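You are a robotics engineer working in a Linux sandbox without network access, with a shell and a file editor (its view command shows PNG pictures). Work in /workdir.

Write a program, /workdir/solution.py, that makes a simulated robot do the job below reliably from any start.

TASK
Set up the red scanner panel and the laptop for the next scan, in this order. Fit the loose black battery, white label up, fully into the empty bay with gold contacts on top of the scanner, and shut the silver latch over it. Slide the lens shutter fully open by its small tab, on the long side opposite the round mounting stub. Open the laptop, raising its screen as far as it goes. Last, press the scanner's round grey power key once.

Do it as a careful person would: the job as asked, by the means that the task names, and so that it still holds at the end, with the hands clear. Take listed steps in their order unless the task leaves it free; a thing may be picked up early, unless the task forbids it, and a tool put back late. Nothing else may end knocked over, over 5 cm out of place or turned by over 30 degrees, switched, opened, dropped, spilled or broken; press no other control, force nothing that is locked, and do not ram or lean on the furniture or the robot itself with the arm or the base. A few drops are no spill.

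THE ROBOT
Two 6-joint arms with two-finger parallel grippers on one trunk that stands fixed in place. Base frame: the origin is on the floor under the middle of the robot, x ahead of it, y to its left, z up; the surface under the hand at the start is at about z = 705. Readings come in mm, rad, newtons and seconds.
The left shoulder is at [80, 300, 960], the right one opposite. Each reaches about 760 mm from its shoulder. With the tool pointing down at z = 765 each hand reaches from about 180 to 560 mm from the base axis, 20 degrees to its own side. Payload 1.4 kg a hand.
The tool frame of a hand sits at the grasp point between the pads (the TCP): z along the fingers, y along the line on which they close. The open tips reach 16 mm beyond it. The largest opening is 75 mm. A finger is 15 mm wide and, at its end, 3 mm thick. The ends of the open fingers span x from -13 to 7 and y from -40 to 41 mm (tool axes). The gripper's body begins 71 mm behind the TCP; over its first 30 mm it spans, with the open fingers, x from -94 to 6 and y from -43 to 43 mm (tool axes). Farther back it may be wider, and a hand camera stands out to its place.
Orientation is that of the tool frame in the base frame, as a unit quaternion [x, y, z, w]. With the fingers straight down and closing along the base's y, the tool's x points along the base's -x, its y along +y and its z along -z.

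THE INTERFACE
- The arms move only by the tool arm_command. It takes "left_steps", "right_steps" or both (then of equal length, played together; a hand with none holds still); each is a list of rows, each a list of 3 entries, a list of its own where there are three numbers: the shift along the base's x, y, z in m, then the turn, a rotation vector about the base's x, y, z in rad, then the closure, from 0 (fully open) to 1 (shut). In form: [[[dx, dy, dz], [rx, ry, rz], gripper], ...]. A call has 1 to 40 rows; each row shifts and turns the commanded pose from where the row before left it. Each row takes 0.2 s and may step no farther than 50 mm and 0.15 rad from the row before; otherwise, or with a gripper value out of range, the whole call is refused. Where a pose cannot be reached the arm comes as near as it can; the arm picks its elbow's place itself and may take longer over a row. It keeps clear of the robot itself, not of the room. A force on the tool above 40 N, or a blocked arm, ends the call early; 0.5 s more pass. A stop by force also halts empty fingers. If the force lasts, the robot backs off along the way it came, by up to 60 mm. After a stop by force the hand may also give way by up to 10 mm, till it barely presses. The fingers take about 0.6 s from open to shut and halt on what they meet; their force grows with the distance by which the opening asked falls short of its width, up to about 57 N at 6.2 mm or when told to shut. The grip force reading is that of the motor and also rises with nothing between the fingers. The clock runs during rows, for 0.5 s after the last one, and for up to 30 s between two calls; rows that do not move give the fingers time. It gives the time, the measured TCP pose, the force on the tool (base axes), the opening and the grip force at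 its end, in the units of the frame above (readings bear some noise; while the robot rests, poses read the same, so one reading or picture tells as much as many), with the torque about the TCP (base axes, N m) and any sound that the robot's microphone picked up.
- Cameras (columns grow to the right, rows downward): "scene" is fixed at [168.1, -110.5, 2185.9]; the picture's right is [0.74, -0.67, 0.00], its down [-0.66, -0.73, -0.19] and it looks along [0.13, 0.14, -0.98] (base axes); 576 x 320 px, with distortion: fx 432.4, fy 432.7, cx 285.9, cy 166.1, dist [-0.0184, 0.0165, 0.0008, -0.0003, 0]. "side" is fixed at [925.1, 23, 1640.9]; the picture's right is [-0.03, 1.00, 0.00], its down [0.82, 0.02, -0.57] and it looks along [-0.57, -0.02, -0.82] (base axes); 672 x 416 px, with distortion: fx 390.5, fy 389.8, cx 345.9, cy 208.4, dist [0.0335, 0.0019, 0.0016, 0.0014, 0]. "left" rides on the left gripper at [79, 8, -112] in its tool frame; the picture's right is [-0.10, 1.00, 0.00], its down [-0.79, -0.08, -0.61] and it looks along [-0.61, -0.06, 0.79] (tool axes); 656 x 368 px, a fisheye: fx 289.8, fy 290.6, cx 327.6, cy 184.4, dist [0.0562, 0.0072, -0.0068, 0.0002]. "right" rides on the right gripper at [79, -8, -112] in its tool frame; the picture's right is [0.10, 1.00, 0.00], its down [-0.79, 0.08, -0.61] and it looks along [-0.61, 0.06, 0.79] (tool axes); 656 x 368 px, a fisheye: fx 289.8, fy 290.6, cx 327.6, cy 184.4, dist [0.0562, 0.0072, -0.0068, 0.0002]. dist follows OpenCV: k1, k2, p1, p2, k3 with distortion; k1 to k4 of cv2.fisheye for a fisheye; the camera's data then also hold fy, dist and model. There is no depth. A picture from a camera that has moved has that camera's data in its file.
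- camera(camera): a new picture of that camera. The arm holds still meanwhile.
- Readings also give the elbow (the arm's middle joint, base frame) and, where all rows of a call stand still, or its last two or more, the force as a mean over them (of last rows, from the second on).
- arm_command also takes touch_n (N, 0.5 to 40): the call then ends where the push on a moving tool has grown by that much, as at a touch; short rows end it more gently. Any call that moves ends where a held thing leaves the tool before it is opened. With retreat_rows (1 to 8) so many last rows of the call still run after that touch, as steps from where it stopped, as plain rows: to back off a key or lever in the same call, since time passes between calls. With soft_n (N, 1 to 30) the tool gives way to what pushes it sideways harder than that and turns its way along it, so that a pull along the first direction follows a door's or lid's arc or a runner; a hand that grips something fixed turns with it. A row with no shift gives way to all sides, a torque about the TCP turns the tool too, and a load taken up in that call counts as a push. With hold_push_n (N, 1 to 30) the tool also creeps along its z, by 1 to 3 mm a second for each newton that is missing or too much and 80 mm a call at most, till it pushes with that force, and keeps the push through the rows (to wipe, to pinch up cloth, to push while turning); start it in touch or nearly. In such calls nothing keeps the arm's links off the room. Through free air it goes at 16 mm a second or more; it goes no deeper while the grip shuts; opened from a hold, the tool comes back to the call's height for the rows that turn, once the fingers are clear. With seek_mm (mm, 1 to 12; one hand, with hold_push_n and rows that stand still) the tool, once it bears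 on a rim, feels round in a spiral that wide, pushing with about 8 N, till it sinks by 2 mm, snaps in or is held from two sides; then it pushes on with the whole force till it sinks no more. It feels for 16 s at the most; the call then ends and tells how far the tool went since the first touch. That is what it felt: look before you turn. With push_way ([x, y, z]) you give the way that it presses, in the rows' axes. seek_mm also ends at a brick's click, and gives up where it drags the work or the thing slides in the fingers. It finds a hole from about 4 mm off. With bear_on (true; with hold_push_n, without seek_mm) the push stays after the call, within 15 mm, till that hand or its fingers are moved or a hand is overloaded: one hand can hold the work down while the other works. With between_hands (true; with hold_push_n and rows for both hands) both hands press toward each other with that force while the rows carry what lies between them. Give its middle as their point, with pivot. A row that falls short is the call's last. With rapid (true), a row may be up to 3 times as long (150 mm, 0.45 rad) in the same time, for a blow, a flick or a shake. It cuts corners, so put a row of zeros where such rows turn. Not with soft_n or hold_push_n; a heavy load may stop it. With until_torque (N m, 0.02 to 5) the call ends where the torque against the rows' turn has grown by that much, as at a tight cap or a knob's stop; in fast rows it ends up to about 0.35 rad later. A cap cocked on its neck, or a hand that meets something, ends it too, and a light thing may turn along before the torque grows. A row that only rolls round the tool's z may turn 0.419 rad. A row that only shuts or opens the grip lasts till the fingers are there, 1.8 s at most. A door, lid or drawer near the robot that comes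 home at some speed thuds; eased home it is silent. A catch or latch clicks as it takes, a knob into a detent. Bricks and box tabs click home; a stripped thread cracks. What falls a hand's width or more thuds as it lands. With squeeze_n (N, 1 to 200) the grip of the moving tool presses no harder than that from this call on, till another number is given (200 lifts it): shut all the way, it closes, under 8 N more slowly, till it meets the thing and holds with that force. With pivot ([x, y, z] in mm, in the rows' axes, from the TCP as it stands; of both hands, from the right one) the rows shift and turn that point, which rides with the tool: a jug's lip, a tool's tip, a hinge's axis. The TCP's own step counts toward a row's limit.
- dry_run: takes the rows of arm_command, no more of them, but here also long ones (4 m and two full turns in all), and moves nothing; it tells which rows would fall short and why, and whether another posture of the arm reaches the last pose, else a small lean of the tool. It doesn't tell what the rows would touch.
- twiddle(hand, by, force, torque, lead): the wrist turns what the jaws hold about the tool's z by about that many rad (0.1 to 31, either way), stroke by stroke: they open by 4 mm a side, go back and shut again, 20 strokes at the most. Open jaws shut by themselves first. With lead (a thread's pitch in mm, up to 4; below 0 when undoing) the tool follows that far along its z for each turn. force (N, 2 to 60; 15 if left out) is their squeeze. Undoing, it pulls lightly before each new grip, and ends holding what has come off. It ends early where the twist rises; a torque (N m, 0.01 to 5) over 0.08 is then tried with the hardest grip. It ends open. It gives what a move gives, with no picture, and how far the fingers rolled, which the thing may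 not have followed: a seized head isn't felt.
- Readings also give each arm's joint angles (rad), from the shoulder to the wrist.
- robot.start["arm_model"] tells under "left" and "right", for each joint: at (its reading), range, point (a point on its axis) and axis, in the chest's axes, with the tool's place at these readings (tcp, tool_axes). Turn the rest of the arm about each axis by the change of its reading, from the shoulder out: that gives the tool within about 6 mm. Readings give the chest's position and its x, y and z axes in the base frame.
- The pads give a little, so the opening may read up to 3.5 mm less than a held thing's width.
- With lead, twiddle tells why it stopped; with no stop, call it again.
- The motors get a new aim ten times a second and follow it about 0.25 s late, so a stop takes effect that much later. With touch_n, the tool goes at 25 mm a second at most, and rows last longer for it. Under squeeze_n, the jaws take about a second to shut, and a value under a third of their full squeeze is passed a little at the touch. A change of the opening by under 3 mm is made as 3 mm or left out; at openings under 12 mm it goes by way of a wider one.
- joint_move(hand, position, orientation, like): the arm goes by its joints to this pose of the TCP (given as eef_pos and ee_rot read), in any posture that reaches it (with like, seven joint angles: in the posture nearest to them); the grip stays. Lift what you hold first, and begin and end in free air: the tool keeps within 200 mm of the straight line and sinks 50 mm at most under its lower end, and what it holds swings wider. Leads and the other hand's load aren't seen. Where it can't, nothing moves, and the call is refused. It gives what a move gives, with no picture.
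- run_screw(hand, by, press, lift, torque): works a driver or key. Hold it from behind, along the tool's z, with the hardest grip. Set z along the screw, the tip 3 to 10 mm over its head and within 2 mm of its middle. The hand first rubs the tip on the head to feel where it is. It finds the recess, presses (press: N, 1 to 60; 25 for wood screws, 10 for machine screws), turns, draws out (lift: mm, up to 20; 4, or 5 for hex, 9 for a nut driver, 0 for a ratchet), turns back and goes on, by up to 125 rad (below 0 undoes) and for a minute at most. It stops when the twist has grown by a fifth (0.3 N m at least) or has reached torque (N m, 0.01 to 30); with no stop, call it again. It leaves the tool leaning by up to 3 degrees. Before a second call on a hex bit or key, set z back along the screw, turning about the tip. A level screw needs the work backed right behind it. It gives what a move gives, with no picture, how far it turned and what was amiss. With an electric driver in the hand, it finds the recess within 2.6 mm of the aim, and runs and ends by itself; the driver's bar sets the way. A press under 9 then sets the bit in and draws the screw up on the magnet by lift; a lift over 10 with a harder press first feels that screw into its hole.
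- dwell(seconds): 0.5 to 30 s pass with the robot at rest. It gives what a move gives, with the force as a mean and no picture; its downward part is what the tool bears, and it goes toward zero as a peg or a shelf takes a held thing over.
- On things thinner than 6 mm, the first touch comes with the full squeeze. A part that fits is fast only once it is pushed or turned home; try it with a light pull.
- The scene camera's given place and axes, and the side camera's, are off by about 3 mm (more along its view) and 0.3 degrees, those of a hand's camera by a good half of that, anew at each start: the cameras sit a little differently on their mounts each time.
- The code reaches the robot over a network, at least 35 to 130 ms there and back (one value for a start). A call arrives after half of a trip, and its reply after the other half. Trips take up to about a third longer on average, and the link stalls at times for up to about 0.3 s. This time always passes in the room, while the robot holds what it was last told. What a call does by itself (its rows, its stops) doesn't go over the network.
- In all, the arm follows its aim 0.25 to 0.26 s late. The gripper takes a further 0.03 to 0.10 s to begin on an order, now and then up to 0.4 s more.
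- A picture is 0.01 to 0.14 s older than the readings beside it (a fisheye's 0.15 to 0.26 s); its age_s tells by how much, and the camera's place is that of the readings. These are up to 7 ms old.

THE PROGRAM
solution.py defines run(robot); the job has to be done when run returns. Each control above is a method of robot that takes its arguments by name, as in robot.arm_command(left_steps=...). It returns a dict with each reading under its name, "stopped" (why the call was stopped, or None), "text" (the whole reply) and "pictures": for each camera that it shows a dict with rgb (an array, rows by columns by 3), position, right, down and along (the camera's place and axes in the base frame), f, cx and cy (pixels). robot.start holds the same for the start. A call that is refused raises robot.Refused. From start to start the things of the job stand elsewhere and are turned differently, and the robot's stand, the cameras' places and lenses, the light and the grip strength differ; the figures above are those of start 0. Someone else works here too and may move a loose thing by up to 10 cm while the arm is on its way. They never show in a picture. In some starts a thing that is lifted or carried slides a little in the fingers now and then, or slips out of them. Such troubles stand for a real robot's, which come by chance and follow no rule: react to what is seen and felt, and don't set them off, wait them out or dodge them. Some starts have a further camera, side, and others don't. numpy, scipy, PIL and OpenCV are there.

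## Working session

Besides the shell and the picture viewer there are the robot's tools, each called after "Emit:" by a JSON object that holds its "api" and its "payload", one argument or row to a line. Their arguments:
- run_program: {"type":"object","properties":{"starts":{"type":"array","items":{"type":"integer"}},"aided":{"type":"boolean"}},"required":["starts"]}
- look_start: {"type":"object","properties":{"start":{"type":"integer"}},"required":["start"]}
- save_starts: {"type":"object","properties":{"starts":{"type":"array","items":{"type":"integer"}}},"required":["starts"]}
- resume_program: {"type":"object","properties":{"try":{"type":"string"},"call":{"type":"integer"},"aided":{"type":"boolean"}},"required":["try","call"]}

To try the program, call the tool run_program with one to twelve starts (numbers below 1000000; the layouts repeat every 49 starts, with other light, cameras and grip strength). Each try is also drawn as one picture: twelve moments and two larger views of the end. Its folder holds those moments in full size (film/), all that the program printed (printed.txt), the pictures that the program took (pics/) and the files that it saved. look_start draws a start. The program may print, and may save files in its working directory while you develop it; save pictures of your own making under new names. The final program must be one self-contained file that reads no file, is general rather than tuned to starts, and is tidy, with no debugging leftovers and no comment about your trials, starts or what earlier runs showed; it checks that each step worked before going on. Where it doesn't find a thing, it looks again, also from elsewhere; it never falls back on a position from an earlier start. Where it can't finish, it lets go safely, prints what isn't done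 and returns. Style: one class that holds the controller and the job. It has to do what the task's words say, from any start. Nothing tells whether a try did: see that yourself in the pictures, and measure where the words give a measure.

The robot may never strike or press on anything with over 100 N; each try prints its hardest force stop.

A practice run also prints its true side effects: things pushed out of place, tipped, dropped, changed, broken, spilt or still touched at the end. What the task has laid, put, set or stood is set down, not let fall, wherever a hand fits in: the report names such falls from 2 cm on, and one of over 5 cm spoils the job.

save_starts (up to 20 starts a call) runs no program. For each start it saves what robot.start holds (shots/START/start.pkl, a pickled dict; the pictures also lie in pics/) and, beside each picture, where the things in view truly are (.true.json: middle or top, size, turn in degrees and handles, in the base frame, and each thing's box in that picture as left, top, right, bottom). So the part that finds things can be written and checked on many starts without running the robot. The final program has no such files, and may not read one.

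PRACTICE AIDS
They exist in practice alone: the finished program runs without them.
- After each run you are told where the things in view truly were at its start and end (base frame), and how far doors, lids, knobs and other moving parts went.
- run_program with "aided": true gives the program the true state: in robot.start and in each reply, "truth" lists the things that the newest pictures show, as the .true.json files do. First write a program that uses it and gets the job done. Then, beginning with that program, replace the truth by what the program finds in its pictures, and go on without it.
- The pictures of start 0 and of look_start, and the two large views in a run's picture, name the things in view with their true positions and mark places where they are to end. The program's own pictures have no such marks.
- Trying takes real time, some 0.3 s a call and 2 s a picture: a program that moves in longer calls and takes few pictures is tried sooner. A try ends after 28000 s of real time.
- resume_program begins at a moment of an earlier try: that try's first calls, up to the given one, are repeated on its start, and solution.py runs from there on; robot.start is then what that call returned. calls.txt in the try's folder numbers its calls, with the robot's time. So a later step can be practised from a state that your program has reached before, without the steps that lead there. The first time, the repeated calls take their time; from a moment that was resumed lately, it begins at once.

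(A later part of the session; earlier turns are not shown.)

Emit:
{"api": "run_program", "payload": {
  "starts": [347,352,374,389,369,380,356,362,373,375,364,349]
}}

```text
start 347: the program ran to its end; ended at 293 s after 200 calls; force stops 0; side effects: none; picture: runs/055_start347/film.png
truly, at the start (base frame, mm): red scanner panel middle [346.0, -79.0, 755.0], turned -169.0 degrees; battery latch middle [368.0, -129.0, 811.0], turned to 90.0 degrees (shut 0.0, open 90.0); lens shutter middle [220.0, -90.0, 742.0], slid to 0.0 (shut 0.0, open 34.0); laptop lid middle [687.0, 190.0, 815.0], turned to 30.0 degrees (shut 0.0, open 110.0); scanner power key middle [361.0, 48.0, 775.0], slid to -0.0 (shut 0.0, open 2.0); battery pack middle [250.0, 250.0, 720.0], turned -90.0 degrees; laptop space key middle [648.0, 246.0, 738.0], slid to -0.0 (shut 0.0, open 2.0); scanner scan key middle [369.0, 9.0, 775.0], slid to -0.0 (shut 0.0, open 2.0); laptop middle [664.0, 218.0, 725.0], turned -87.0 degrees; laptop escape key middle [738.0, 366.0, 738.0], slid to -0.0 (shut 0.0, open 2.0); laptop enter key middle [692.0, 110.0, 738.0], slid to -0.0 (shut 0.0, open 2.0); laptop cord middle [566.0, 481.0, 540.0]
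truly, at the end (base frame, mm): red scanner panel middle [346.0, -79.0, 755.0], turned -169.0 degrees; battery latch middle [406.0, -154.0, 811.0], turned to 0.0 degrees (shut 0.0, open 90.0); lens shutter middle [227.0, -124.0, 742.0], slid to 34.0 (shut 0.0, open 34.0); laptop lid middle [867.0, 216.0, 848.0], turned to 130.0 degrees (shut 0.0, open 110.0); scanner power key middle [361.0, 48.0, 775.0], slid to -0.0 (shut 0.0, open 2.0); battery pack middle [410.0, -174.0, 789.0], turned -169.0 degrees
truly, parts that move: battery latch turns from 0 (shut) to 90 (open) degrees: 90 at the start, -0 to 90 on the way, 0 at the end; lens shutter slides from 0 (shut) to 34 (open) mm: 0 at the start, 0 to 34 on the way, 34 at the end; laptop lid turns from 0 (shut) to 110 (open) degrees: 30 at the start, 29.8 to 130 on the way, 130 at the end; scanner power key slides from 0 (shut) to 2 (open) mm: -0 at the start, -0 to 1.5 on the way, -0 at the end; laptop space key slides from 0 (shut) to 2 (open) mm: -0 at the start, -0 to -0 on the way, -0 at the end; scanner scan key slides from 0 (shut) to 2 (open) mm: -0 at the start, -0 to -0 on the way, -0 at the end; laptop escape key slides from 0 (shut) to 2 (open) mm: -0 at the start, -0 to -0 on the way, -0 at the end; laptop enter key slides from 0 (shut) to 2 (open) mm: -0 at the start, -0 to -0 on the way, -0 at the end

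start 352: the program ran to its end; ended at 387 s after 265 calls; force stops 2, the hardest at 40 N; side effects: none; picture: runs/055_start352/film.png
truly, at the start (base frame, mm): red scanner panel middle [360.0, -159.0, 755.0], turned 179.0 degrees; battery latch middle [372.0, -212.0, 811.0], turned to 90.0 degrees (shut 0.0, open 90.0); lens shutter middle [235.0, -144.0, 742.0], slid to 0.0 (shut 0.0, open 34.0); laptop lid middle [737.0, 140.0, 815.0], turned to 30.0 degrees (shut 0.0, open 110.0); scanner power key middle [402.0, -38.0, 775.0], slid to -0.0 (shut 0.0, open 2.0); battery pack middle [300.0, 200.0, 720.0], turned -90.0 degrees; scanner scan key middle [401.0, -78.0, 775.0], slid to -0.0 (shut 0.0, open 2.0); laptop space key middle [698.0, 196.0, 738.0], slid to -0.0 (shut 0.0, open 2.0); laptop middle [714.0, 168.0, 725.0], turned -87.0 degrees; laptop cord middle [616.0, 431.0, 540.0]
truly, at the end (base frame, mm): red scanner panel middle [361.0, -159.0, 755.0], turned 179.0 degrees; battery latch middle [404.0, -245.0, 811.0], turned to 0.0 degrees (shut 0.0, open 90.0); lens shutter middle [235.0, -178.0, 742.0], slid to 34.0 (shut 0.0, open 34.0); laptop lid middle [948.0, 156.0, 848.0], turned to 130.0 degrees (shut 0.0, open 110.0); scanner power key middle [402.0, -38.0, 775.0], slid to -0.0 (shut 0.0, open 2.0); battery pack middle [404.0, -265.0, 789.0], turned 179.0 degrees
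truly, parts that move: battery latch turns from 0 (shut) to 90 (open) degrees: 90 at the start, -0 to 90 on the way, 0 at the end; lens shutter slides from 0 (shut) to 34 (open) mm: 0 at the start, 0 to 34 on the way, 34 at the end; laptop lid turns from 0 (shut) to 110 (open) degrees: 30 at the start, 30 to 130 on the way, 130 at the end; scanner power key slides from 0 (shut) to 2 (open) mm: -0 at the start, -0 to 1.5 on the way, -0 at the end; scanner scan key slides from 0 (shut) to 2 (open) mm: -0 at the start, -0 to -0 on the way, -0 at the end; laptop space key slides from 0 (shut) to 2 (open) mm: -0 at the start, -0 to -0 on the way, -0 at the end; laptop enter key slides from 0 (shut) to 2 (open) mm: -0 at the start, -0 to -0 on the way, -0 at the end; laptop escape key slides from 0 (shut) to 2 (open) mm: -0 at the start, -0 to -0 on the way, -0 at the end

start 374: the program ran to its end; ended at 363 s after 265 calls; force stops 3, the hardest at 40 N; side effects: none; picture: runs/055_start374/film.png
truly, at the start (base frame, mm): red scanner panel middle [339.0, -122.0, 755.0], turned -163.0 degrees; battery latch middle [366.0, -169.0, 811.0], turned to 90.0 degrees (shut 0.0, open 90.0); lens shutter middle [215.0, -147.0, 742.0], slid to 0.0 (shut 0.0, open 34.0); laptop lid middle [737.0, 140.0, 815.0], turned to 30.0 degrees (shut 0.0, open 110.0); scanner power key middle [340.0, 6.0, 775.0], slid to -0.0 (shut 0.0, open 2.0); battery pack middle [300.0, 200.0, 720.0], turned -90.0 degrees; scanner scan key middle [352.0, -32.0, 775.0], slid to -0.0 (shut 0.0, open 2.0); laptop space key middle [698.0, 196.0, 738.0], slid to -0.0 (shut 0.0, open 2.0); laptop middle [714.0, 168.0, 725.0], turned -87.0 degrees; laptop escape key middle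 [788.0, 316.0, 738.0], slid to -0.0 (shut 0.0, open 2.0); laptop cord middle [616.0, 431.0, 540.0]
truly, at the end (base frame, mm): red scanner panel middle [339.0, -122.0, 755.0], turned -163.0 degrees; battery latch middle [407.0, -190.0, 811.0], turned to 0.0 degrees (shut 0.0, open 90.0); lens shutter middle [225.0, -179.0, 742.0], slid to 33.7 (shut 0.0, open 34.0); laptop lid middle [941.0, 165.0, 848.0], turned to 130.0 degrees (shut 0.0, open 110.0); scanner power key middle [340.0, 6.0, 775.0], slid to -0.0 (shut 0.0, open 2.0); battery pack middle [413.0, -209.0, 789.0], turned -163.0 degrees
truly, parts that move: battery latch turns from 0 (shut) to 90 (open) degrees: 90 at the start, -0 to 90 on the way, 0 at the end; lens shutter slides from 0 (shut) to 34 (open) mm: 0 at the start, 0 to 33.7 on the way, 33.7 at the end; laptop lid turns from 0 (shut) to 110 (open) degrees: 30 at the start, 29.4 to 130 on the way, 130 at the end; scanner power key slides from 0 (shut) to 2 (open) mm: -0 at the start, -0 to 1.5 on the way, -0 at the end; scanner scan key slides from 0 (shut) to 2 (open) mm: -0 at the start, -0 to -0 on the way, -0 at the end; laptop space key slides from 0 (shut) to 2 (open) mm: -0 at the start, -0 to -0 on the way, -0 at the end; laptop escape key slides from 0 (shut) to 2 (open) mm: -0 at the start, -0 to -0 on the way, -0 at the end; laptop enter key slides from 0 (shut) to 2 (open) mm: -0 at the start, -0 to -0 on the way, -0 at the end

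start 389: the program ran to its end; ended at 420 s after 303 calls; force stops 5, the hardest at 40 N; side effects: none; picture: runs/055_start389/film.png
truly, at the start (base frame, mm): red scanner panel middle [355.0, -90.0, 755.0], turned -172.0 degrees; battery latch middle [374.0, -141.0, 811.0], turned to 90.0 degrees (shut 0.0, open 90.0); lens shutter middle [229.0, -93.0, 742.0], slid to 0.0 (shut 0.0, open 34.0); laptop lid middle [737.0, 140.0, 815.0], turned to 30.0 degrees (shut 0.0, open 110.0); scanner power key middle [378.0, 36.0, 775.0], slid to -0.0 (shut 0.0, open 2.0); battery pack middle [300.0, 200.0, 720.0], turned -90.0 degrees; scanner scan key middle [384.0, -4.0, 775.0], slid to -0.0 (shut 0.0, open 2.0); laptop space key middle [698.0, 196.0, 738.0], slid to -0.0 (shut 0.0, open 2.0); laptop middle [714.0, 168.0, 725.0], turned -87.0 degrees; laptop escape key middle [788.0, 316.0, 738.0], slid to -0.0 (shut 0.0, open 2.0); laptop cord middle [616.0, 431.0, 540.0]; laptop enter key middle [742.0, 60.0, 738.0], slid to -0.0 (shut 0.0, open 2.0)
truly, at the end (base frame, mm): red scanner panel middle [355.0, -90.0, 755.0], turned -172.0 degrees; battery latch middle [410.0, -169.0, 811.0], turned to 0.0 degrees (shut 0.0, open 90.0); lens shutter middle [233.0, -127.0, 742.0], slid to 34.0 (shut 0.0, open 34.0); laptop lid middle [942.0, 163.0, 848.0], turned to 130.0 degrees (shut 0.0, open 110.0); scanner power key middle [378.0, 36.0, 775.0], slid to -0.0 (shut 0.0, open 2.0); battery pack middle [413.0, -188.0, 789.0], turned -172.0 degrees
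truly, parts that move: battery latch turns from 0 (shut) to 90 (open) degrees: 90 at the start, -0 to 90 on the way, 0 at the end; lens shutter slides from 0 (shut) to 34 (open) mm: 0 at the start, 0 to 34 on the way, 34 at the end; laptop lid turns from 0 (shut) to 110 (open) degrees: 30 at the start, 29.6 to 130 on the way, 130 at the end; scanner power key slides from 0 (shut) to 2 (open) mm: -0 at the start, -0 to 1.5 on the way, -0 at the end; scanner scan key slides from 0 (shut) to 2 (open) mm: -0 at the start, -0 to -0 on the way, -0 at the end; laptop space key slides from 0 (shut) to 2 (open) mm: -0 at the start, -0 to -0 on the way, -0 at the end; laptop escape key slides from 0 (shut) to 2 (open) mm: -0 at the start, -0 to -0 on the way, -0 at the end; laptop enter key slides from 0 (shut) to 2 (open) mm: -0 at the start, -0 to -0 on the way, -0 at the end

start 369: the program ran to its end; ended at 374 s after 262 calls; force stops 2, the hardest at 40 N; side effects: none; picture: runs/055_start369/film.png
truly, at the start (base frame, mm): red scanner panel middle [341.0, -87.0, 755.0], turned -140.0 degrees; battery latch middle [385.0, -119.0, 811.0], turned to 90.0 degrees (shut 0.0, open 90.0); lens shutter middle [237.0, -158.0, 742.0], slid to 0.0 (shut 0.0, open 34.0); laptop lid middle [737.0, 140.0, 815.0], turned to 30.0 degrees (shut 0.0, open 110.0); scanner power key middle [293.0, 32.0, 775.0], slid to -0.0 (shut 0.0, open 2.0); battery pack middle [300.0, 200.0, 720.0], turned -90.0 degrees; scanner scan key middle [319.0, 1.0, 775.0], slid to -0.0 (shut 0.0, open 2.0); laptop space key middle [698.0, 196.0, 738.0], slid to -0.0 (shut 0.0, open 2.0); laptop middle [714.0, 168.0, 725.0], turned -87.0 degrees; laptop escape key middle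 [788.0, 316.0, 738.0], slid to -0.0 (shut 0.0, open 2.0); laptop cord middle [616.0, 431.0, 540.0]; laptop enter key middle [742.0, 60.0, 738.0], slid to -0.0 (shut 0.0, open 2.0)
truly, at the end (base frame, mm): red scanner panel middle [342.0, -87.0, 755.0], turned -140.0 degrees; battery latch middle [430.0, -123.0, 811.0], turned to 0.0 degrees (shut 0.0, open 90.0); lens shutter middle [259.0, -184.0, 742.0], slid to 34.0 (shut 0.0, open 34.0); laptop lid middle [946.0, 157.0, 848.0], turned to 130.0 degrees (shut 0.0, open 110.0); scanner power key middle [293.0, 32.0, 775.0], slid to -0.0 (shut 0.0, open 2.0)
truly, parts that move: battery latch turns from 0 (shut) to 90 (open) degrees: 90 at the start, -0 to 90 on the way, 0 at the end; lens shutter slides from 0 (shut) to 34 (open) mm: 0 at the start, 0 to 34 on the way, 34 at the end; laptop lid turns from 0 (shut) to 110 (open) degrees: 30 at the start, 29.7 to 130 on the way, 130 at the end; scanner power key slides from 0 (shut) to 2 (open) mm: -0 at the start, -0 to 1.5 on the way, -0 at the end; scanner scan key slides from 0 (shut) to 2 (open) mm: -0 at the start, -0 to -0 on the way, -0 at the end; laptop space key slides from 0 (shut) to 2 (open) mm: -0 at the start, -0 to -0 on the way, -0 at the end; laptop escape key slides from 0 (shut) to 2 (open) mm: -0 at the start, -0 to -0 on the way, -0 at the end; laptop enter key slides from 0 (shut) to 2 (open) mm: -0 at the start, -0 to -0 on the way, -0 at the end

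start 380: the program ran to its end; ended at 353 s after 252 calls; force stops 2, the hardest at 40 N; side effects: none; picture: runs/055_start380/film.png
truly, at the start (base frame, mm): red scanner panel middle [351.0, -87.0, 755.0], turned 147.0 degrees; battery latch middle [332.0, -138.0, 811.0], turned to 90.0 degrees (shut 0.0, open 90.0); lens shutter middle [253.0, -8.0, 742.0], slid to 0.0 (shut 0.0, open 34.0); laptop lid middle [737.0, 190.0, 815.0], turned to 30.0 degrees (shut 0.0, open 110.0); scanner power key middle [450.0, -6.0, 775.0], slid to -0.0 (shut 0.0, open 2.0); battery pack middle [300.0, 250.0, 720.0], turned -90.0 degrees; scanner scan key middle [428.0, -40.0, 775.0], slid to -0.0 (shut 0.0, open 2.0); laptop space key middle [698.0, 246.0, 738.0], slid to -0.0 (shut 0.0, open 2.0); laptop middle [714.0, 218.0, 725.0], turned -87.0 degrees; laptop enter key middle [742.0, 110.0, 738.0], slid to -0.0 (shut 0.0, open 2.0); laptop escape key middle [788.0, 366.0, 738.0], slid to -0.0 (shut 0.0, open 2.0)
truly, at the end (base frame, mm): red scanner panel middle [351.0, -87.0, 755.0], turned 147.0 degrees; battery latch middle [342.0, -183.0, 811.0], turned to 0.0 degrees (shut 0.0, open 90.0); lens shutter middle [234.0, -36.0, 742.0], slid to 34.0 (shut 0.0, open 34.0); laptop lid middle [946.0, 208.0, 848.0], turned to 130.0 degrees (shut 0.0, open 110.0); scanner power key middle [450.0, -6.0, 775.0], slid to -0.0 (shut 0.0, open 2.0); battery pack middle [331.0, -199.0, 789.0], turned 147.0 degrees
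truly, parts that move: battery latch turns from 0 (shut) to 90 (open) degrees: 90 at the start, -0 to 90 on the way, 0 at the end; lens shutter slides from 0 (shut) to 34 (open) mm: 0 at the start, 0 to 34 on the way, 34 at the end; laptop lid turns from 0 (shut) to 110 (open) degrees: 30 at the start, 29.3 to 130 on the way, 130 at the end; scanner power key slides from 0 (shut) to 2 (open) mm: -0 at the start, -0 to 1.5 on the way, -0 at the end; scanner scan key slides from 0 (shut) to 2 (open) mm: -0 at the start, -0 to -0 on the way, -0 at the end; laptop space key slides from 0 (shut) to 2 (open) mm: -0 at the start, -0 to -0 on the way, -0 at the end; laptop enter key slides from 0 (shut) to 2 (open) mm: -0 at the start, -0 to -0 on the way, -0 at the end; laptop escape key slides from 0 (shut) to 2 (open) mm: -0 at the start, -0 to -0 on the way, -0 at the end

start 356: the program ran to its end; ended at 334 s after 230 calls; force stops 2, the hardest at 40 N; side effects: none; picture: runs/055_start356/film.png
truly, at the start (base frame, mm): red scanner panel middle [345.0, -104.0, 755.0], turned 118.0 degrees; battery latch middle [304.0, -139.0, 811.0], turned to 90.0 degrees (shut 0.0, open 90.0); lens shutter middle [298.0, 13.0, 742.0], slid to 0.0 (shut 0.0, open 34.0); laptop lid middle [737.0, 140.0, 815.0], turned to 30.0 degrees (shut 0.0, open 110.0); scanner power key middle [471.0, -82.0, 775.0], slid to -0.0 (shut 0.0, open 2.0); battery pack middle [300.0, 200.0, 720.0], turned -90.0 degrees; scanner scan key middle [436.0, -101.0, 775.0], slid to -0.0 (shut 0.0, open 2.0); laptop space key middle [698.0, 196.0, 738.0], slid to -0.0 (shut 0.0, open 2.0); laptop middle [714.0, 168.0, 725.0], turned -87.0 degrees; laptop escape key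 middle [788.0, 316.0, 738.0], slid to -0.0 (shut 0.0, open 2.0); laptop cord middle [616.0, 431.0, 540.0]; laptop enter key middle [742.0, 60.0, 738.0], slid to -0.0 (shut 0.0, open 2.0)
truly, at the end (base frame, mm): red scanner panel middle [345.0, -104.0, 755.0], turned 118.0 degrees; battery latch middle [291.0, -183.0, 811.0], turned to 0.0 degrees (shut 0.0, open 90.0); lens shutter middle [268.0, -3.0, 742.0], slid to 34.0 (shut 0.0, open 34.0); laptop lid middle [943.0, 159.0, 848.0], turned to 130.0 degrees (shut 0.0, open 110.0); scanner power key middle [471.0, -82.0, 775.0], slid to -0.0 (shut 0.0, open 2.0); battery pack middle [273.0, -193.0, 789.0], turned 117.0 degrees
truly, parts that move: battery latch turns from 0 (shut) to 90 (open) degrees: 90 at the start, -0 to 90 on the way, 0 at the end; lens shutter slides from 0 (shut) to 34 (open) mm: 0 at the start, 0 to 34 on the way, 34 at the end; laptop lid turns from 0 (shut) to 110 (open) degrees: 30 at the start, 29.5 to 130 on the way, 130 at the end; scanner power key slides from 0 (shut) to 2 (open) mm: -0 at the start, -0 to 1.5 on the way, -0 at the end; scanner scan key slides from 0 (shut) to 2 (open) mm: -0 at the start, -0 to -0 on the way, -0 at the end; laptop space key slides from 0 (shut) to 2 (open) mm: -0 at the start, -0 to -0 on the way, -0 at the end; laptop escape key slides from 0 (shut) to 2 (open) mm: -0 at the start, -0 to -0 on the way, -0 at the end; laptop enter key slides from 0 (shut) to 2 (open) mm: -0 at the start, -0 to -0 on the way, -0 at the end

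start 362: the program ran to its end; ended at 238 s after 180 calls; force stops 0; side effects: none; picture: runs/055_start362/film.png
truly, at the start (base frame, mm): red scanner panel middle [404.0, 114.0, 755.0], turned 91.0 degrees; battery latch middle [352.0, 101.0, 811.0], turned to 90.0 degrees (shut 0.0, open 90.0); lens shutter middle [415.0, 240.0, 742.0], slid to 0.0 (shut 0.0, open 34.0); laptop lid middle [563.0, 549.0, 815.0], turned to 30.0 degrees (shut 0.0, open 110.0); scanner power key middle [527.0, 78.0, 775.0], slid to -0.0 (shut 0.0, open 2.0); battery pack middle [212.0, 283.0, 720.0], turned -45.0 degrees; scanner scan key middle [487.0, 77.0, 775.0], slid to -0.0 (shut 0.0, open 2.0); laptop space key middle [497.0, 561.0, 738.0], slid to -0.0 (shut 0.0, open 2.0); laptop middle [527.0, 553.0, 725.0], turned -42.0 degrees; laptop enter key middle [624.0, 496.0, 738.0], slid to -0.0 (shut 0.0, open 2.0); laptop escape key middle [475.0, 710.0, 738.0], slid to -0.0 (shut 0.0, open 2.0)
truly, at the end (base frame, mm): red scanner panel middle [404.0, 114.0, 755.0], turned 91.0 degrees; battery latch middle [321.0, 67.0, 811.0], turned to 0.0 degrees (shut 0.0, open 90.0); lens shutter middle [381.0, 239.0, 742.0], slid to 34.0 (shut 0.0, open 34.0); laptop lid middle [702.0, 700.0, 849.0], turned to 129.5 degrees (shut 0.0, open 110.0); scanner power key middle [527.0, 78.0, 775.0], slid to -0.0 (shut 0.0, open 2.0); laptop space key middle [497.0, 562.0, 738.0], slid to -0.0 (shut 0.0, open 2.0)
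truly, parts that move: battery latch turns from 0 (shut) to 90 (open) degrees: 90 at the start, -0 to 90 on the way, 0 at the end; lens shutter slides from 0 (shut) to 34 (open) mm: 0 at the start, 0 to 34 on the way, 34 at the end; laptop lid turns from 0 (shut) to 110 (open) degrees: 30 at the start, 30 to 130 on the way, 129.5 at the end; scanner power key slides from 0 (shut) to 2 (open) mm: -0 at the start, -0 to 1.5 on the way, -0 at the end; scanner scan key slides from 0 (shut) to 2 (open) mm: -0 at the start, -0 to -0 on the way, -0 at the end; laptop space key slides from 0 (shut) to 2 (open) mm: -0 at the start, -0 to -0 on the way, -0 at the end; laptop enter key slides from 0 (shut) to 2 (open) mm: -0 at the start, -0 to -0 on the way, -0 at the end; laptop escape key slides from 0 (shut) to 2 (open) mm: -0 at the start, -0 to -0 on the way, -0 at the end

start 373: the program ran to its end; ended at 243 s after 189 calls; force stops 0; side effects: none; picture: runs/055_start373/film.png
truly, at the start (base frame, mm): red scanner panel middle [399.0, 76.0, 755.0], turned -111.0 degrees; battery latch middle [452.0, 68.0, 811.0], turned to 90.0 degrees (shut 0.0, open 90.0); lens shutter middle [341.0, -36.0, 742.0], slid to 0.0 (shut 0.0, open 34.0); laptop lid middle [563.0, 549.0, 815.0], turned to 30.0 degrees (shut 0.0, open 110.0); scanner power key middle [300.0, 157.0, 775.0], slid to -0.0 (shut 0.0, open 2.0); scanner scan key middle [337.0, 143.0, 775.0], slid to -0.0 (shut 0.0, open 2.0); battery pack middle [212.0, 283.0, 720.0], turned -45.0 degrees; laptop space key middle [497.0, 561.0, 738.0], slid to -0.0 (shut 0.0, open 2.0); laptop middle [527.0, 553.0, 725.0], turned -42.0 degrees; laptop enter key middle [624.0, 496.0, 738.0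], slid to -0.0 (shut 0.0, open 2.0); laptop escape key middle [475.0, 710.0, 738.0], slid to -0.0 (shut 0.0, open 2.0)
truly, at the end (base frame, mm): red scanner panel middle [399.0, 76.0, 755.0], turned -111.0 degrees; battery latch middle [494.0, 87.0, 811.0], turned to 0.0 degrees (shut 0.0, open 90.0); lens shutter middle [373.0, -48.0, 742.0], slid to 34.0 (shut 0.0, open 34.0); laptop lid middle [702.0, 701.0, 848.0], turned to 129.9 degrees (shut 0.0, open 110.0); scanner power key middle [300.0, 157.0, 775.0], slid to -0.0 (shut 0.0, open 2.0); laptop space key middle [497.0, 562.0, 738.0], slid to -0.0 (shut 0.0, open 2.0)
truly, parts that move: battery latch turns from 0 (shut) to 90 (open) degrees: 90 at the start, -0 to 90 on the way, 0 at the end; lens shutter slides from 0 (shut) to 34 (open) mm: 0 at the start, 0 to 34 on the way, 34 at the end; laptop lid turns from 0 (shut) to 110 (open) degrees: 30 at the start, 30 to 130 on the way, 129.9 at the end; scanner power key slides from 0 (shut) to 2 (open) mm: -0 at the start, -0 to 1.5 on the way, -0 at the end; scanner scan key slides from 0 (shut) to 2 (open) mm: -0 at the start, -0 to -0 on the way, -0 at the end; laptop space key slides from 0 (shut) to 2 (open) mm: -0 at the start, -0 to -0 on the way, -0 at the end; laptop enter key slides from 0 (shut) to 2 (open) mm: -0 at the start, -0 to -0 on the way, -0 at the end; laptop escape key slides from 0 (shut) to 2 (open) mm: -0 at the start, -0 to -0 on the way, -0 at the end

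start 375: the program ran to its end; ended at 275 s after 205 calls; force stops 0; side effects: none; picture: runs/055_start375/film.png
truly, at the start (base frame, mm): red scanner panel middle [436.0, 154.0, 755.0], turned -150.0 degrees; battery latch middle [473.0, 115.0, 811.0], turned to 90.0 degrees (shut 0.0, open 90.0); lens shutter middle [321.0, 102.0, 742.0], slid to 0.0 (shut 0.0, open 34.0); laptop lid middle [563.0, 620.0, 815.0], turned to 30.0 degrees (shut 0.0, open 110.0); scanner power key middle [409.0, 279.0, 775.0], slid to -0.0 (shut 0.0, open 2.0); scanner scan key middle [429.0, 245.0, 775.0], slid to -0.0 (shut 0.0, open 2.0); battery pack middle [212.0, 354.0, 720.0], turned -45.0 degrees; laptop space key middle [497.0, 632.0, 738.0], slid to -0.0 (shut 0.0, open 2.0); laptop middle [527.0, 624.0, 725.0], turned -42.0 degrees; laptop enter key middle [624.0, 567.0, 738.0], slid to -0.0 (shut 0.0, open 2.0)
truly, at the end (base frame, mm): red scanner panel middle [436.0, 154.0, 755.0], turned -150.0 degrees; battery latch middle [518.0, 103.0, 811.0], turned to 0.0 degrees (shut 0.0, open 90.0); lens shutter middle [338.0, 73.0, 742.0], slid to 34.0 (shut 0.0, open 34.0); laptop lid middle [702.0, 771.0, 848.0], turned to 129.8 degrees (shut 0.0, open 110.0); scanner power key middle [409.0, 279.0, 775.0], slid to -0.0 (shut 0.0, open 2.0); scanner scan key middle [429.0, 245.0, 775.0], slid to -0.0 (shut 0.0, open 2.0)
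truly, parts that move: battery latch turns from 0 (shut) to 90 (open) degrees: 90 at the start, -0 to 90 on the way, 0 at the end; lens shutter slides from 0 (shut) to 34 (open) mm: 0 at the start, 0 to 34 on the way, 34 at the end; laptop lid turns from 0 (shut) to 110 (open) degrees: 30 at the start, 30 to 130 on the way, 129.8 at the end; scanner power key slides from 0 (shut) to 2 (open) mm: -0 at the start, -0 to 1.5 on the way, -0 at the end; scanner scan key slides from 0 (shut) to 2 (open) mm: -0 at the start, -0 to -0 on the way, -0 at the end; laptop space key slides from 0 (shut) to 2 (open) mm: -0 at the start, -0 to -0 on the way, -0 at the end; laptop enter key slides from 0 (shut) to 2 (open) mm: -0 at the start, -0 to -0 on the way, -0 at the end; laptop escape key slides from 0 (shut) to 2 (open) mm: -0 at the start, -0 to -0 on the way, -0 at the end

start 364: the program ran to its end; ended at 350 s after 255 calls; force stops 5, the hardest at 40 N; side effects: none; picture: runs/055_start364/film.png
truly, at the start (base frame, mm): red scanner panel middle [348.0, -18.0, 755.0], turned 90.0 degrees; battery latch middle [295.0, -30.0, 811.0], turned to 90.0 degrees (shut 0.0, open 90.0); lens shutter middle [362.0, 107.0, 742.0], slid to 0.0 (shut 0.0, open 34.0); laptop lid middle [737.0, 140.0, 815.0], turned to 30.0 degrees (shut 0.0, open 110.0); scanner power key middle [470.0, -59.0, 775.0], slid to -0.0 (shut 0.0, open 2.0); battery pack middle [300.0, 200.0, 720.0], turned -90.0 degrees; scanner scan key middle [430.0, -59.0, 775.0], slid to -0.0 (shut 0.0, open 2.0); laptop space key middle [698.0, 196.0, 738.0], slid to -0.0 (shut 0.0, open 2.0); laptop middle [714.0, 168.0, 725.0], turned -87.0 degrees; laptop escape key middle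 [788.0, 316.0, 738.0], slid to -0.0 (shut 0.0, open 2.0); laptop cord middle [616.0, 431.0, 540.0]; laptop enter key middle [742.0, 60.0, 738.0], slid to -0.0 (shut 0.0, open 2.0)
truly, at the end (base frame, mm): red scanner panel middle [348.0, -18.0, 755.0], turned 90.0 degrees; battery latch middle [263.0, -62.0, 811.0], turned to 0.0 degrees (shut 0.0, open 90.0); lens shutter middle [328.0, 107.0, 742.0], slid to 34.0 (shut 0.0, open 34.0); laptop lid middle [937.0, 164.0, 848.0], turned to 130.0 degrees (shut 0.0, open 110.0); scanner power key middle [469.0, -59.0, 775.0], slid to -0.0 (shut 0.0, open 2.0)
truly, parts that move: battery latch turns from 0 (shut) to 90 (open) degrees: 90 at the start, 0 to 90 on the way, 0 at the end; lens shutter slides from 0 (shut) to 34 (open) mm: 0 at the start, 0 to 34 on the way, 34 at the end; laptop lid turns from 0 (shut) to 110 (open) degrees: 30 at the start, 29.1 to 130 on the way, 130 at the end; scanner power key slides from 0 (shut) to 2 (open) mm: -0 at the start, -0 to 1.5 on the way, -0 at the end; scanner scan key slides from 0 (shut) to 2 (open) mm: -0 at the start, -0 to -0 on the way, -0 at the end; laptop space key slides from 0 (shut) to 2 (open) mm: -0 at the start, -0 to -0 on the way, -0 at the end; laptop escape key slides from 0 (shut) to 2 (open) mm: -0 at the start, -0 to -0 on the way, -0 at the end; laptop enter key slides from 0 (shut) to 2 (open) mm: -0 at the start, -0 to -0 on the way, -0 at the end

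start 349: the program ran to its end; ended at 376 s after 259 calls; force stops 1, the hardest at 40 N; side effects: none; picture: runs/055_start349/film.png
truly, at the start (base frame, mm): red scanner panel middle [336.0, -163.0, 755.0], turned 25.0 degrees; battery latch middle [303.0, -121.0, 811.0], turned to 90.0 degrees (shut 0.0, open 90.0); lens shutter middle [456.0, -123.0, 742.0], slid to 0.0 (shut 0.0, open 34.0); laptop lid middle [737.0, 90.0, 815.0], turned to 30.0 degrees (shut 0.0, open 110.0); scanner power key middle [351.0, -291.0, 775.0], slid to -0.0 (shut 0.0, open 2.0); scanner scan key middle [335.0, -254.0, 775.0], slid to -0.0 (shut 0.0, open 2.0); battery pack middle [300.0, 150.0, 720.0], turned -90.0 degrees; laptop space key middle [698.0, 146.0, 738.0], slid to -0.0 (shut 0.0, open 2.0); laptop middle [714.0, 118.0, 725.0], turned -87.0 degrees; laptop cord middle [616.0, 381.0, 540.0]; laptop escape key middle [788.0, 266.0, 738.0], slid to -0.0 (shut 0.0, open 2.0); laptop plug middle [660.0, 352.0, 550.0], turned 180.0 degrees
truly, at the end (base frame, mm): red scanner panel middle [336.0, -163.0, 755.0], turned 25.0 degrees; battery latch middle [260.0, -105.0, 811.0], turned to 0.0 degrees (shut 0.0, open 90.0); lens shutter middle [442.0, -92.0, 742.0], slid to 34.0 (shut 0.0, open 34.0); laptop lid middle [944.0, 64.0, 848.0], turned to 130.0 degrees (shut 0.0, open 110.0); scanner power key middle [351.0, -291.0, 775.0], slid to -0.0 (shut 0.0, open 2.0); scanner scan key middle [335.0, -254.0, 775.0], slid to -0.0 (shut 0.0, open 2.0)
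truly, parts that move: battery latch turns from 0 (shut) to 90 (open) degrees: 90 at the start, -0 to 90 on the way, 0 at the end; lens shutter slides from 0 (shut) to 34 (open) mm: 0 at the start, 0 to 34 on the way, 34 at the end; laptop lid turns from 0 (shut) to 110 (open) degrees: 30 at the start, 28.9 to 130 on the way, 130 at the end; scanner power key slides from 0 (shut) to 2 (open) mm: -0 at the start, -0 to 1.5 on the way, -0 at the end; scanner scan key slides from 0 (shut) to 2 (open) mm: -0 at the start, -0 to -0 on the way, -0 at the end; laptop space key slides from 0 (shut) to 2 (open) mm: -0 at the start, -0 to -0 on the way, -0 at the end; laptop escape key slides from 0 (shut) to 2 (open) mm: -0 at the start, -0 to -0 on the way, -0 at the end; laptop enter key slides from 0 (shut) to 2 (open) mm: -0 at the start, -0 to -0 on the way, -0 at the end
```

```bash
cd /workdir; cp solution.py v/sol_055.py; for r in 347 352 374 389 369 380 356 362 373 375 364 349; do echo "== $r"; tools/pr 055_start$r 230 | grep -E 'Mishap|!!|^key [0-9]|display|Not done|All is|^shutter|^lid [0-9]|^drag |^dragged|^pick|HEARD' | sed -E 's/ +/ /g; s/stopped in row [0-9]+ \((left|right) hand\): //; s/\(the readings.*//; s/\(hand on some.*//; s/ err .*//; s/ battery at.*//; s/ laptop \[.*\]//; s/hold \[[^]]*\] load \[[^]]*\]//; s/the force on the tool passed its limit at/F/; s/the arm was //' | tr '\n' ';' | cut -c1-1500; echo; done
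```

```text
== 347
pick label left pitch -30 [ 0. 0. 28.];pick label right pitch -10 [ 0. 0. 29.]; HEARD 88.6 snap; HEARD 118.3 click;shutter 35.5 t160;lid 30.6 t164;drag laptop left  to [ 15.3 -22.1 0. 0. 0. 9.5] t164;dragged [ 9.8 -24.4 -0.3 -0. -0. 8.1]; from home [ 9.8 -24.4 -0.3 -0. -0. 8.1] t202;lid 99.4 t248;lid 129.8 t276;key 0 l t282; HEARD 284.2 click;display 71 [0.11 0.15 0.24] t289;All is done.;

== 352
pick label right pitch -10 [ 0. 0. 29.];pick label left pitch 10 [ 0. 0. 29.];pick label right pitch -10 [ 0. 0. 29.]; HEARD 118.8 snap; HEARD 149.9 click;shutter 35.0 t186;lid 30.3 t190;drag laptop left  to [ 17.7 -41.9 0. 0. 0. 15.9] t190;dragged [ 11.4 -50.6 -0. 0. 0. 14.5]; from home [ 11.4 -50.6 -0. 0. 0. 14.5] t241;lid 105.0 t290;lid 128.9 t314;drag laptop left  to [ 4.6 41.5 0. 0. 0. -12.7] t314; !! left 337.6 F 40 N ; !! left 346.7 F 40 N ;dragged [ -1.3 49.2 0.4 0. -0. -11.3]; from home [-7.3 4.2 0.3 0. 0. -0.1] t366;key 0 l t377; HEARD 378.9 click;display 72 [0.12 0.13 0.3 ] t382;All is done.;

== 374
pick label left pitch -10 [ 0. 0. 29.];pick label right pitch -10 [ 0. 0. 29.]; HEARD 76.7 snap; HEARD 107.0 click;shutter 35.0 t147;lid 30.2 t151;drag laptop left  to [ 5.6 -44.5 0. 0. 0. 14.3] t151;dragged [ -0.4 -46.4 -0.1 0. -0. 12.9]; from home [ -0.4 -46.4 -0.1 0. -0. 12.9] t202;lid 101.6 t249;lid 129.4 t276;drag laptop left  to [12.5 37.4 0. 0. 0. -9.1] t276; !! left 304.7 F 40 N ; !! left 311.1 F 40 N ;dragged [ 3.9 41.4 0.2 -0. 0. -9. ]; from home [-9. -0.1 -0.2 -0. -0. 2. ] t326;key 0 l t335; HEARD 336.2 click; !! left 336.2 F 40 N ;display 72 [0. 0.01 0.03] t340;display 72 [0. 0.01 0.03] t342;key 0 l t352; HEARD 354.0 click;display 72 [0.13 0.14 0.25] t358;All is done.;

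== 389
pick label left pitch 0 [ 0. 0. 28.];Mishap: the battery slipped out of the fingers;pick label left pitch 0 [ 0. 0. 28.];pick label right pitch -10 [ 0. 0. 29.];Mishap: the battery slipped out of the fingers;pick label right pitch 0 [ 0. 0. 28.]; HEARD 139.2 snap; HEARD 162.8 click;shutter 35.5 t208;lid 30.7 t212;drag laptop left  to [ 5.6 -44.5 0. 0. 0. 14.3] t212;dragged [ 1.5 -46. -0.6 -0. 0. 13. ]; from home [ 1.5 -46. -0.6 -0. 0. 13. ] t258;lid 101.8 t303;lid 129.3 t331;drag laptop left  to [ 15.2 43.4 0. 0. 0. -10.6] t331; !! left 353.8 F 40 N ; !! left 360.8 F 40 N ; !! left 372.9 F 40 N ; !! left 378.3 F 40 N ; !! left 393.9 F 40 N ;dragged [ 5.5 42.8 0.2 0. 0. -9.5]; from home [-7.6 1.4 -1.7 0. -0. 1.8] t400;key 0 l t409; HEARD 410.7 click;display 71 [0.1 0.13 0.22] t415;All is done.;

== 369
pick label left pitch -10 [ 0. 0. 29.];pick label right pitch -10 [ 0. 0. 29.]; HEARD 79.1 snap; HEARD 106.8 click;shutter 28.5 t150;shutter 34.0 t176;lid 30.8 t179;drag laptop left  to [ 17.7 -41.9 0. 0. 0. 15.9] t179;dragged [ 12.3 -45.5 -0.3 0. 0. 13.8]; from home [ 12.3 -45.5 -0.3 0. 0. 13.8] t229;lid 100.6 t279;lid 129.2 t304;drag laptop left  to [ 4.6 41.5 0. 0. 0. -12.7] t304; !! left 331.9 F 40 N ; !! left 344.4 F 40 N ;dragged [ -3.4 47.5 0. 0. 0. -11.3]; from home [-8. 5.6 -0.8 0. 0. 0.3] t353;key 0 l t363; HEARD 365.1 click;display 72 [0.11 0.12 0.26] t369;All is done.;

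== 380
pick label left pitch 0 [ 0. 0. 28.];pick label right pitch 0 [ 0. 0. 28.]; HEARD 82.8 snap; HEARD 105.4 click; !! right 133.9 None right hand out of reach, approached as far as the arm can: row 1 (row 1: the arm would meet the robot's body; short by 15.0 mm and 0.052 rad); !! right 136.1 None right hand out of reach, approached as far as the arm can: row 2 (row 2: the arm would meet the robot's body; short by 11.0 mm and 0.035 rad); !! right 138.2 None right hand out of reach, approached as far as the arm can: row 2 (row 2: the arm would meet the robot's body; short by 4.0 mm and 0.017 rad); !! right 140.4 None right hand out of reach, approached as far as the arm can: row 2 (row 2: the arm would meet the robot's body; short by 3.0 mm and 0.017 rad); !! right 143.6 None right hand out of reach, approached as far as the arm can: row 1 (row 1: the arm would meet the robot's body; short by 6.0 mm and 0.017 rad);shutter 36.5 t150;lid 30.3 t154;drag laptop left  to [ 20.1 -45.7 0. 0. 0. 17.4] t154;dragged [ 13.8 -53.6 1.3 0. -0. 14.6]; from home [ 13.8 -53.6 1.3 0. -0. 14.6] t208;lid 95.0 t253;lid 128.6 t283;drag laptop left  to [ 5.8 46.6 0. 0. 0. -14.3] t283; !! left 301.3 F 40 N ; !! left 314.4 F 40 N ;dragged [ -3.2 53.9 -0.6 0. 0. -13.5]; from home [-7.3 7.3 -1.3 0. 0. -0. ] t336;key 0 l t343; HEARD 344.9 click;display 65 [0.1 0.13 0.22] t348;All is done.;

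== 356
pick label right pitch -10 [ 0. 10. 29.]; HEARD 58.7 snap; HEARD 80.5 click;shutter 35.0 t116;lid 30.3 t119;drag laptop left  to [ 17.7 -41.9 0. 0. 0. 15.9] t119;dragged [ 5.1 -51.2 0.2 0. -0. 14.5]; from home [ 5.1 -51.2 0.2 0. -0. 14.5] t177;lid 104.2 t227; !! left 247.8 blocked ; !! left 252.6 blocked ;lid 128.4 t258;drag laptop left  to [12.5 37.4 0. 0. 0. -9.1] t258; !! left 278.5 F 40 N ; !! left 292.9 F 40 N ;dragged [ 4.5 41.2 -0.1 0. -0. -9.1]; from home [-6.2 -1.3 -0.1 0. -0. 1.9] t307;key 0 r t324; HEARD 325.5 click;display 72 [0.14 0.16 0.25] t328;All is done.;

== 362
pick label left pitch -30 [ 0. 0. 28.];pick label left pitch 0 [ 0. 0. 28.]; HEARD 71.4 snap; HEARD 95.4 click;shutter 34.5 t135;lid 30.1 t140;lid 112.4 t189;lid 127.5 t217;key 8 l t228; HEARD 230.4 click;display 72 [0.09 0.11 0.19] t234;All is done.;

== 373
pick label left pitch -30 [ 0. 0. 28.];pick label left pitch 20 [ 0. 0. 29.]; HEARD 72.8 snap; HEARD 100.9 click;shutter 36.0 t141;lid 30.2 t144;lid 108.9 t190;lid 128.1 t221;key 0 l t232; HEARD 234.1 click;display 72 [0.11 0.13 0.24] t239;All is done.;

== 375
pick label left pitch -20 [ 0. 10. 29.];pick label left pitch 20 [ 0. 0. 29.]; HEARD 113.5 snap; HEARD 137.4 click;shutter 35.0 t180;lid 30.2 t183;lid 97.9 t228;lid 129.0 t255;key 0 l t264; HEARD 266.2 click;display 72 [0.11 0.14 0.24] t271;All is done.;

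== 364
pick label left pitch -10 [ 0. 0. 29.];pick label left pitch 0 [ 0. 0. 28.]; HEARD 75.6 snap; HEARD 99.5 click;shutter 35.5 t135;lid 30.3 t139;drag laptop left  to [ 20.1 -45.7 0. 0. 0. 17.4] t139;dragged [ 10.1 -52.7 0.3 0. 0. 15.3]; from home [ 10.1 -52.7 0.3 0. 0. 15.3] t184;lid 102.3 t229;lid 128.9 t257;drag laptop left  to [ 5.8 46.6 0. 0. 0. -14.3] t257; !! left 274.0 F 40 N ; !! left 283.6 F 40 N ; !! left 294.2 F 40 N ; !! left 302.5 F 40 N ; !! left 311.8 F 40 N ;dragged [ -2.9 43.2 0.2 0. -0. -10.8]; from home [-8.4 -6. 0.3 0. -0. 1.8] t317;key 0 r t340; HEARD 341.3 click;display 72 [0.14 0.16 0.3 ] t344;All is done.;

== 349
pick label right pitch 0 [ 0. 0. 28.];Mishap: the battery slipped out of the fingers;pick label left pitch -10 [ 0. 0. 29.];pick label left pitch 10 [ 0. 0. 29.]; HEARD 112.5 snap; HEARD 138.2 click;shutter 35.5 t178;lid 30.2 t183;drag laptop right  to [-11.6 -63.6 0. 0. 0. -20.7] t183;dragged [ -5.1 -64. 0.4 0. -0. -18.5]; from home [ -5.1 -64. 0.4 0. -0. -18.5] t233;lid 107.9 t283;lid 128.8 t308;drag laptop right  to [-7.2 61.8 0. 0. 0. 13.2] t308; !! right 342.9 F 40 N ;dragged [-2.6 64.4 -0.5 0. -0. 10.8]; from home [13.8 2.7 -1.3 0. 0. -6.4] t356;key 0 r t366; HEARD 368.0 click;display 66 [0.11 0.13 0.2 ] t372;All is done.;
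```

```bash
cd /workdir && wc -l src/*.py && tools/pr 055_start374 220 | tail -40
```

```text
   348 src/10_geometry.py
   198 src/20_vision.py
   313 src/30_filter.py
   260 src/40_motion.py
   118 src/50_find.py
   287 src/60_battery.py
   132 src/70_controls.py
    94 src/75_laptop.py
   166 src/80_drag.py
    50 src/90_job.py
  1966 total
push 57/58 of 67 23.3 N soft 4.0 w 5.0 l t303 err [  6.1 -17.3  10.1] [-1.2 -1.8 -3. ] F [-28.4, 0.0, 9.8] w 0.0 42.1
push 58/60 of 67 23.5 N soft 4.1 w 5.0 l t304 err [  5.3 -17.3  10.1] [-1.3 -1.8 -2.9] F [-30.2, -0.5, 11.1] w 0.0 41.0
  !! left 304.7 stopped in row 2 (left hand): the force on the tool passed its limit at 40 N (the readings are from after the stop); the commanded pose is now the measured one 
push 53/61 of 67 25.5 N soft 4.2 w 5.0 l t305 err [  4.  -10.1   5.6] [ 0.1 -0.5 -2. ] F [-1.0, -0.4, -0.6] w 0.0 0.1
push 58/56 of 67 20.4 N soft 4.1 w 5.0 l t308 err [  6.1 -17.9   7.8] [-1.6 -1.4 -3.4] F [-28.1, 0.7, 13.7] w 0.0 0.0
push 60/61 of 67 19.9 N soft 4.1 w 5.0 l t310 err [  5.8 -17.7   7.1] [-1.7 -1.9 -3.1] F [-28.9, -1.0, 11.6] w 0.0 0.0
  !! left 311.1 stopped in row 2 (left hand): the force on the tool passed its limit at 40 N (the readings are from after the stop); the commanded pose is now the measured one 
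push 56/63 of 67 20.2 N soft 4.2 w 5.0 l t311 err [  4.6 -13.2   2.9] [-0.7 -0.7 -2.6] F [-1.0, -0.5, -0.1] w 0.0 0.1
push 60/59 of 67 16.1 N soft 4.1 w 5.0 l t314 err [  5.9 -18.    5.8] [-1.8 -1.5 -3.4] F [-18.2, -2.5, 3.6] w 0.0 0.0
push 60/63 of 67 15.9 N soft 4.1 w 5.0 l t316 err [  6.  -17.7   5.3] [-1.4 -1.3 -3.5] F [-24.6, -2.1, 10.2] w 0.0 0.1
push 61/63 of 67 18.1 N soft 4.1 w 5.0 l t317 err [  5.7 -18.4   6.1] [-1.5 -1.4 -3.5] F [-26.7, -2.5, 9.3] w 0.0 0.1
push 64/64 of 67 20.1 N soft 4.1 w 5.0 l t318 err [  5.8 -18.8   6.9] [-1.7 -1.5 -3.3] F [-26.2, -0.9, 6.6] w 0.0 0.1
push 67/67 of 67 20.1 N soft 4.1 w 5.0 l t319 err [  6.6 -18.6   6.9] [-1.9 -1.5 -3.6] F [-27.4, -1.3, 10.2] w 0.0 0.0
  see 46 scene ('laptop',) 1.00 43 True
  see 46 side ('laptop',) 0.95 52 True
  scan lid True 0.98 59 value 129.2
       laptop [711.4 179.7 -85.2]
dragged [ 3.9 41.4  0.2 -0.   0.  -9. ]; from home [-9.  -0.1 -0.2 -0.  -0.   2. ] t326
DONE open the laptop t326
  see 47 left ('scanner',) 0.95 77 True
  see 48 left ('scanner',) 0.87 65 True
key 0 l t335 err [ 0.5  0.3 12.6] [-0.1 -0.2 -0. ] F [-0.4, -0.1, 1.4] w 0.0 0.1
  HEARD 336.2 click
  !! left 336.2 stopped in row 4 (left hand): the force on the tool passed its limit at 40 N (the readings are from after the stop); the commanded pose is now the measured one 
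key l t336 err [ 0.1  1.5 -0.1] [0.2 0.1 0.1] F [2.5, -1.7, 1.5] w 0.0 0.0
key l t338 err [-10.6  12.6 121. ] [-0.7 -0.8  0.1] F [-2.2, 1.3, 0.8] w 0.0 0.1
  see 49 left ('scanner',) 1.00 85 True
display 72 [0.   0.01 0.03] t340
  see 50 left ('scanner',) 1.00 88 True
display 72 [0.   0.01 0.03] t342
  see 51 left ('scanner',) 0.83 67 True
  see 52 left ('scanner',) 0.84 64 True
key 0 l t352 err [ 1.5 -0.1 10.8] [-0.1 -0.3 -0.1] F [-1.5, 0.9, -0.3] w 0.0 0.1
  HEARD 354.0 click
key l t354 err [ 0.9 -0.8 -0.2] [ 0.  -0.2 -0.1] F [0.8, -0.7, 10.0] w 0.0 0.3
key l t355 err [-18.7  20.4  92.2] [2.1 1.4 0. ] F [-1.1, 0.7, -1.2] w 0.0 0.1
  see 53 left ('scanner',) 1.00 86 True
display 72 [0.13 0.14 0.25] t358
DONE press the power key t358
All is done.
```

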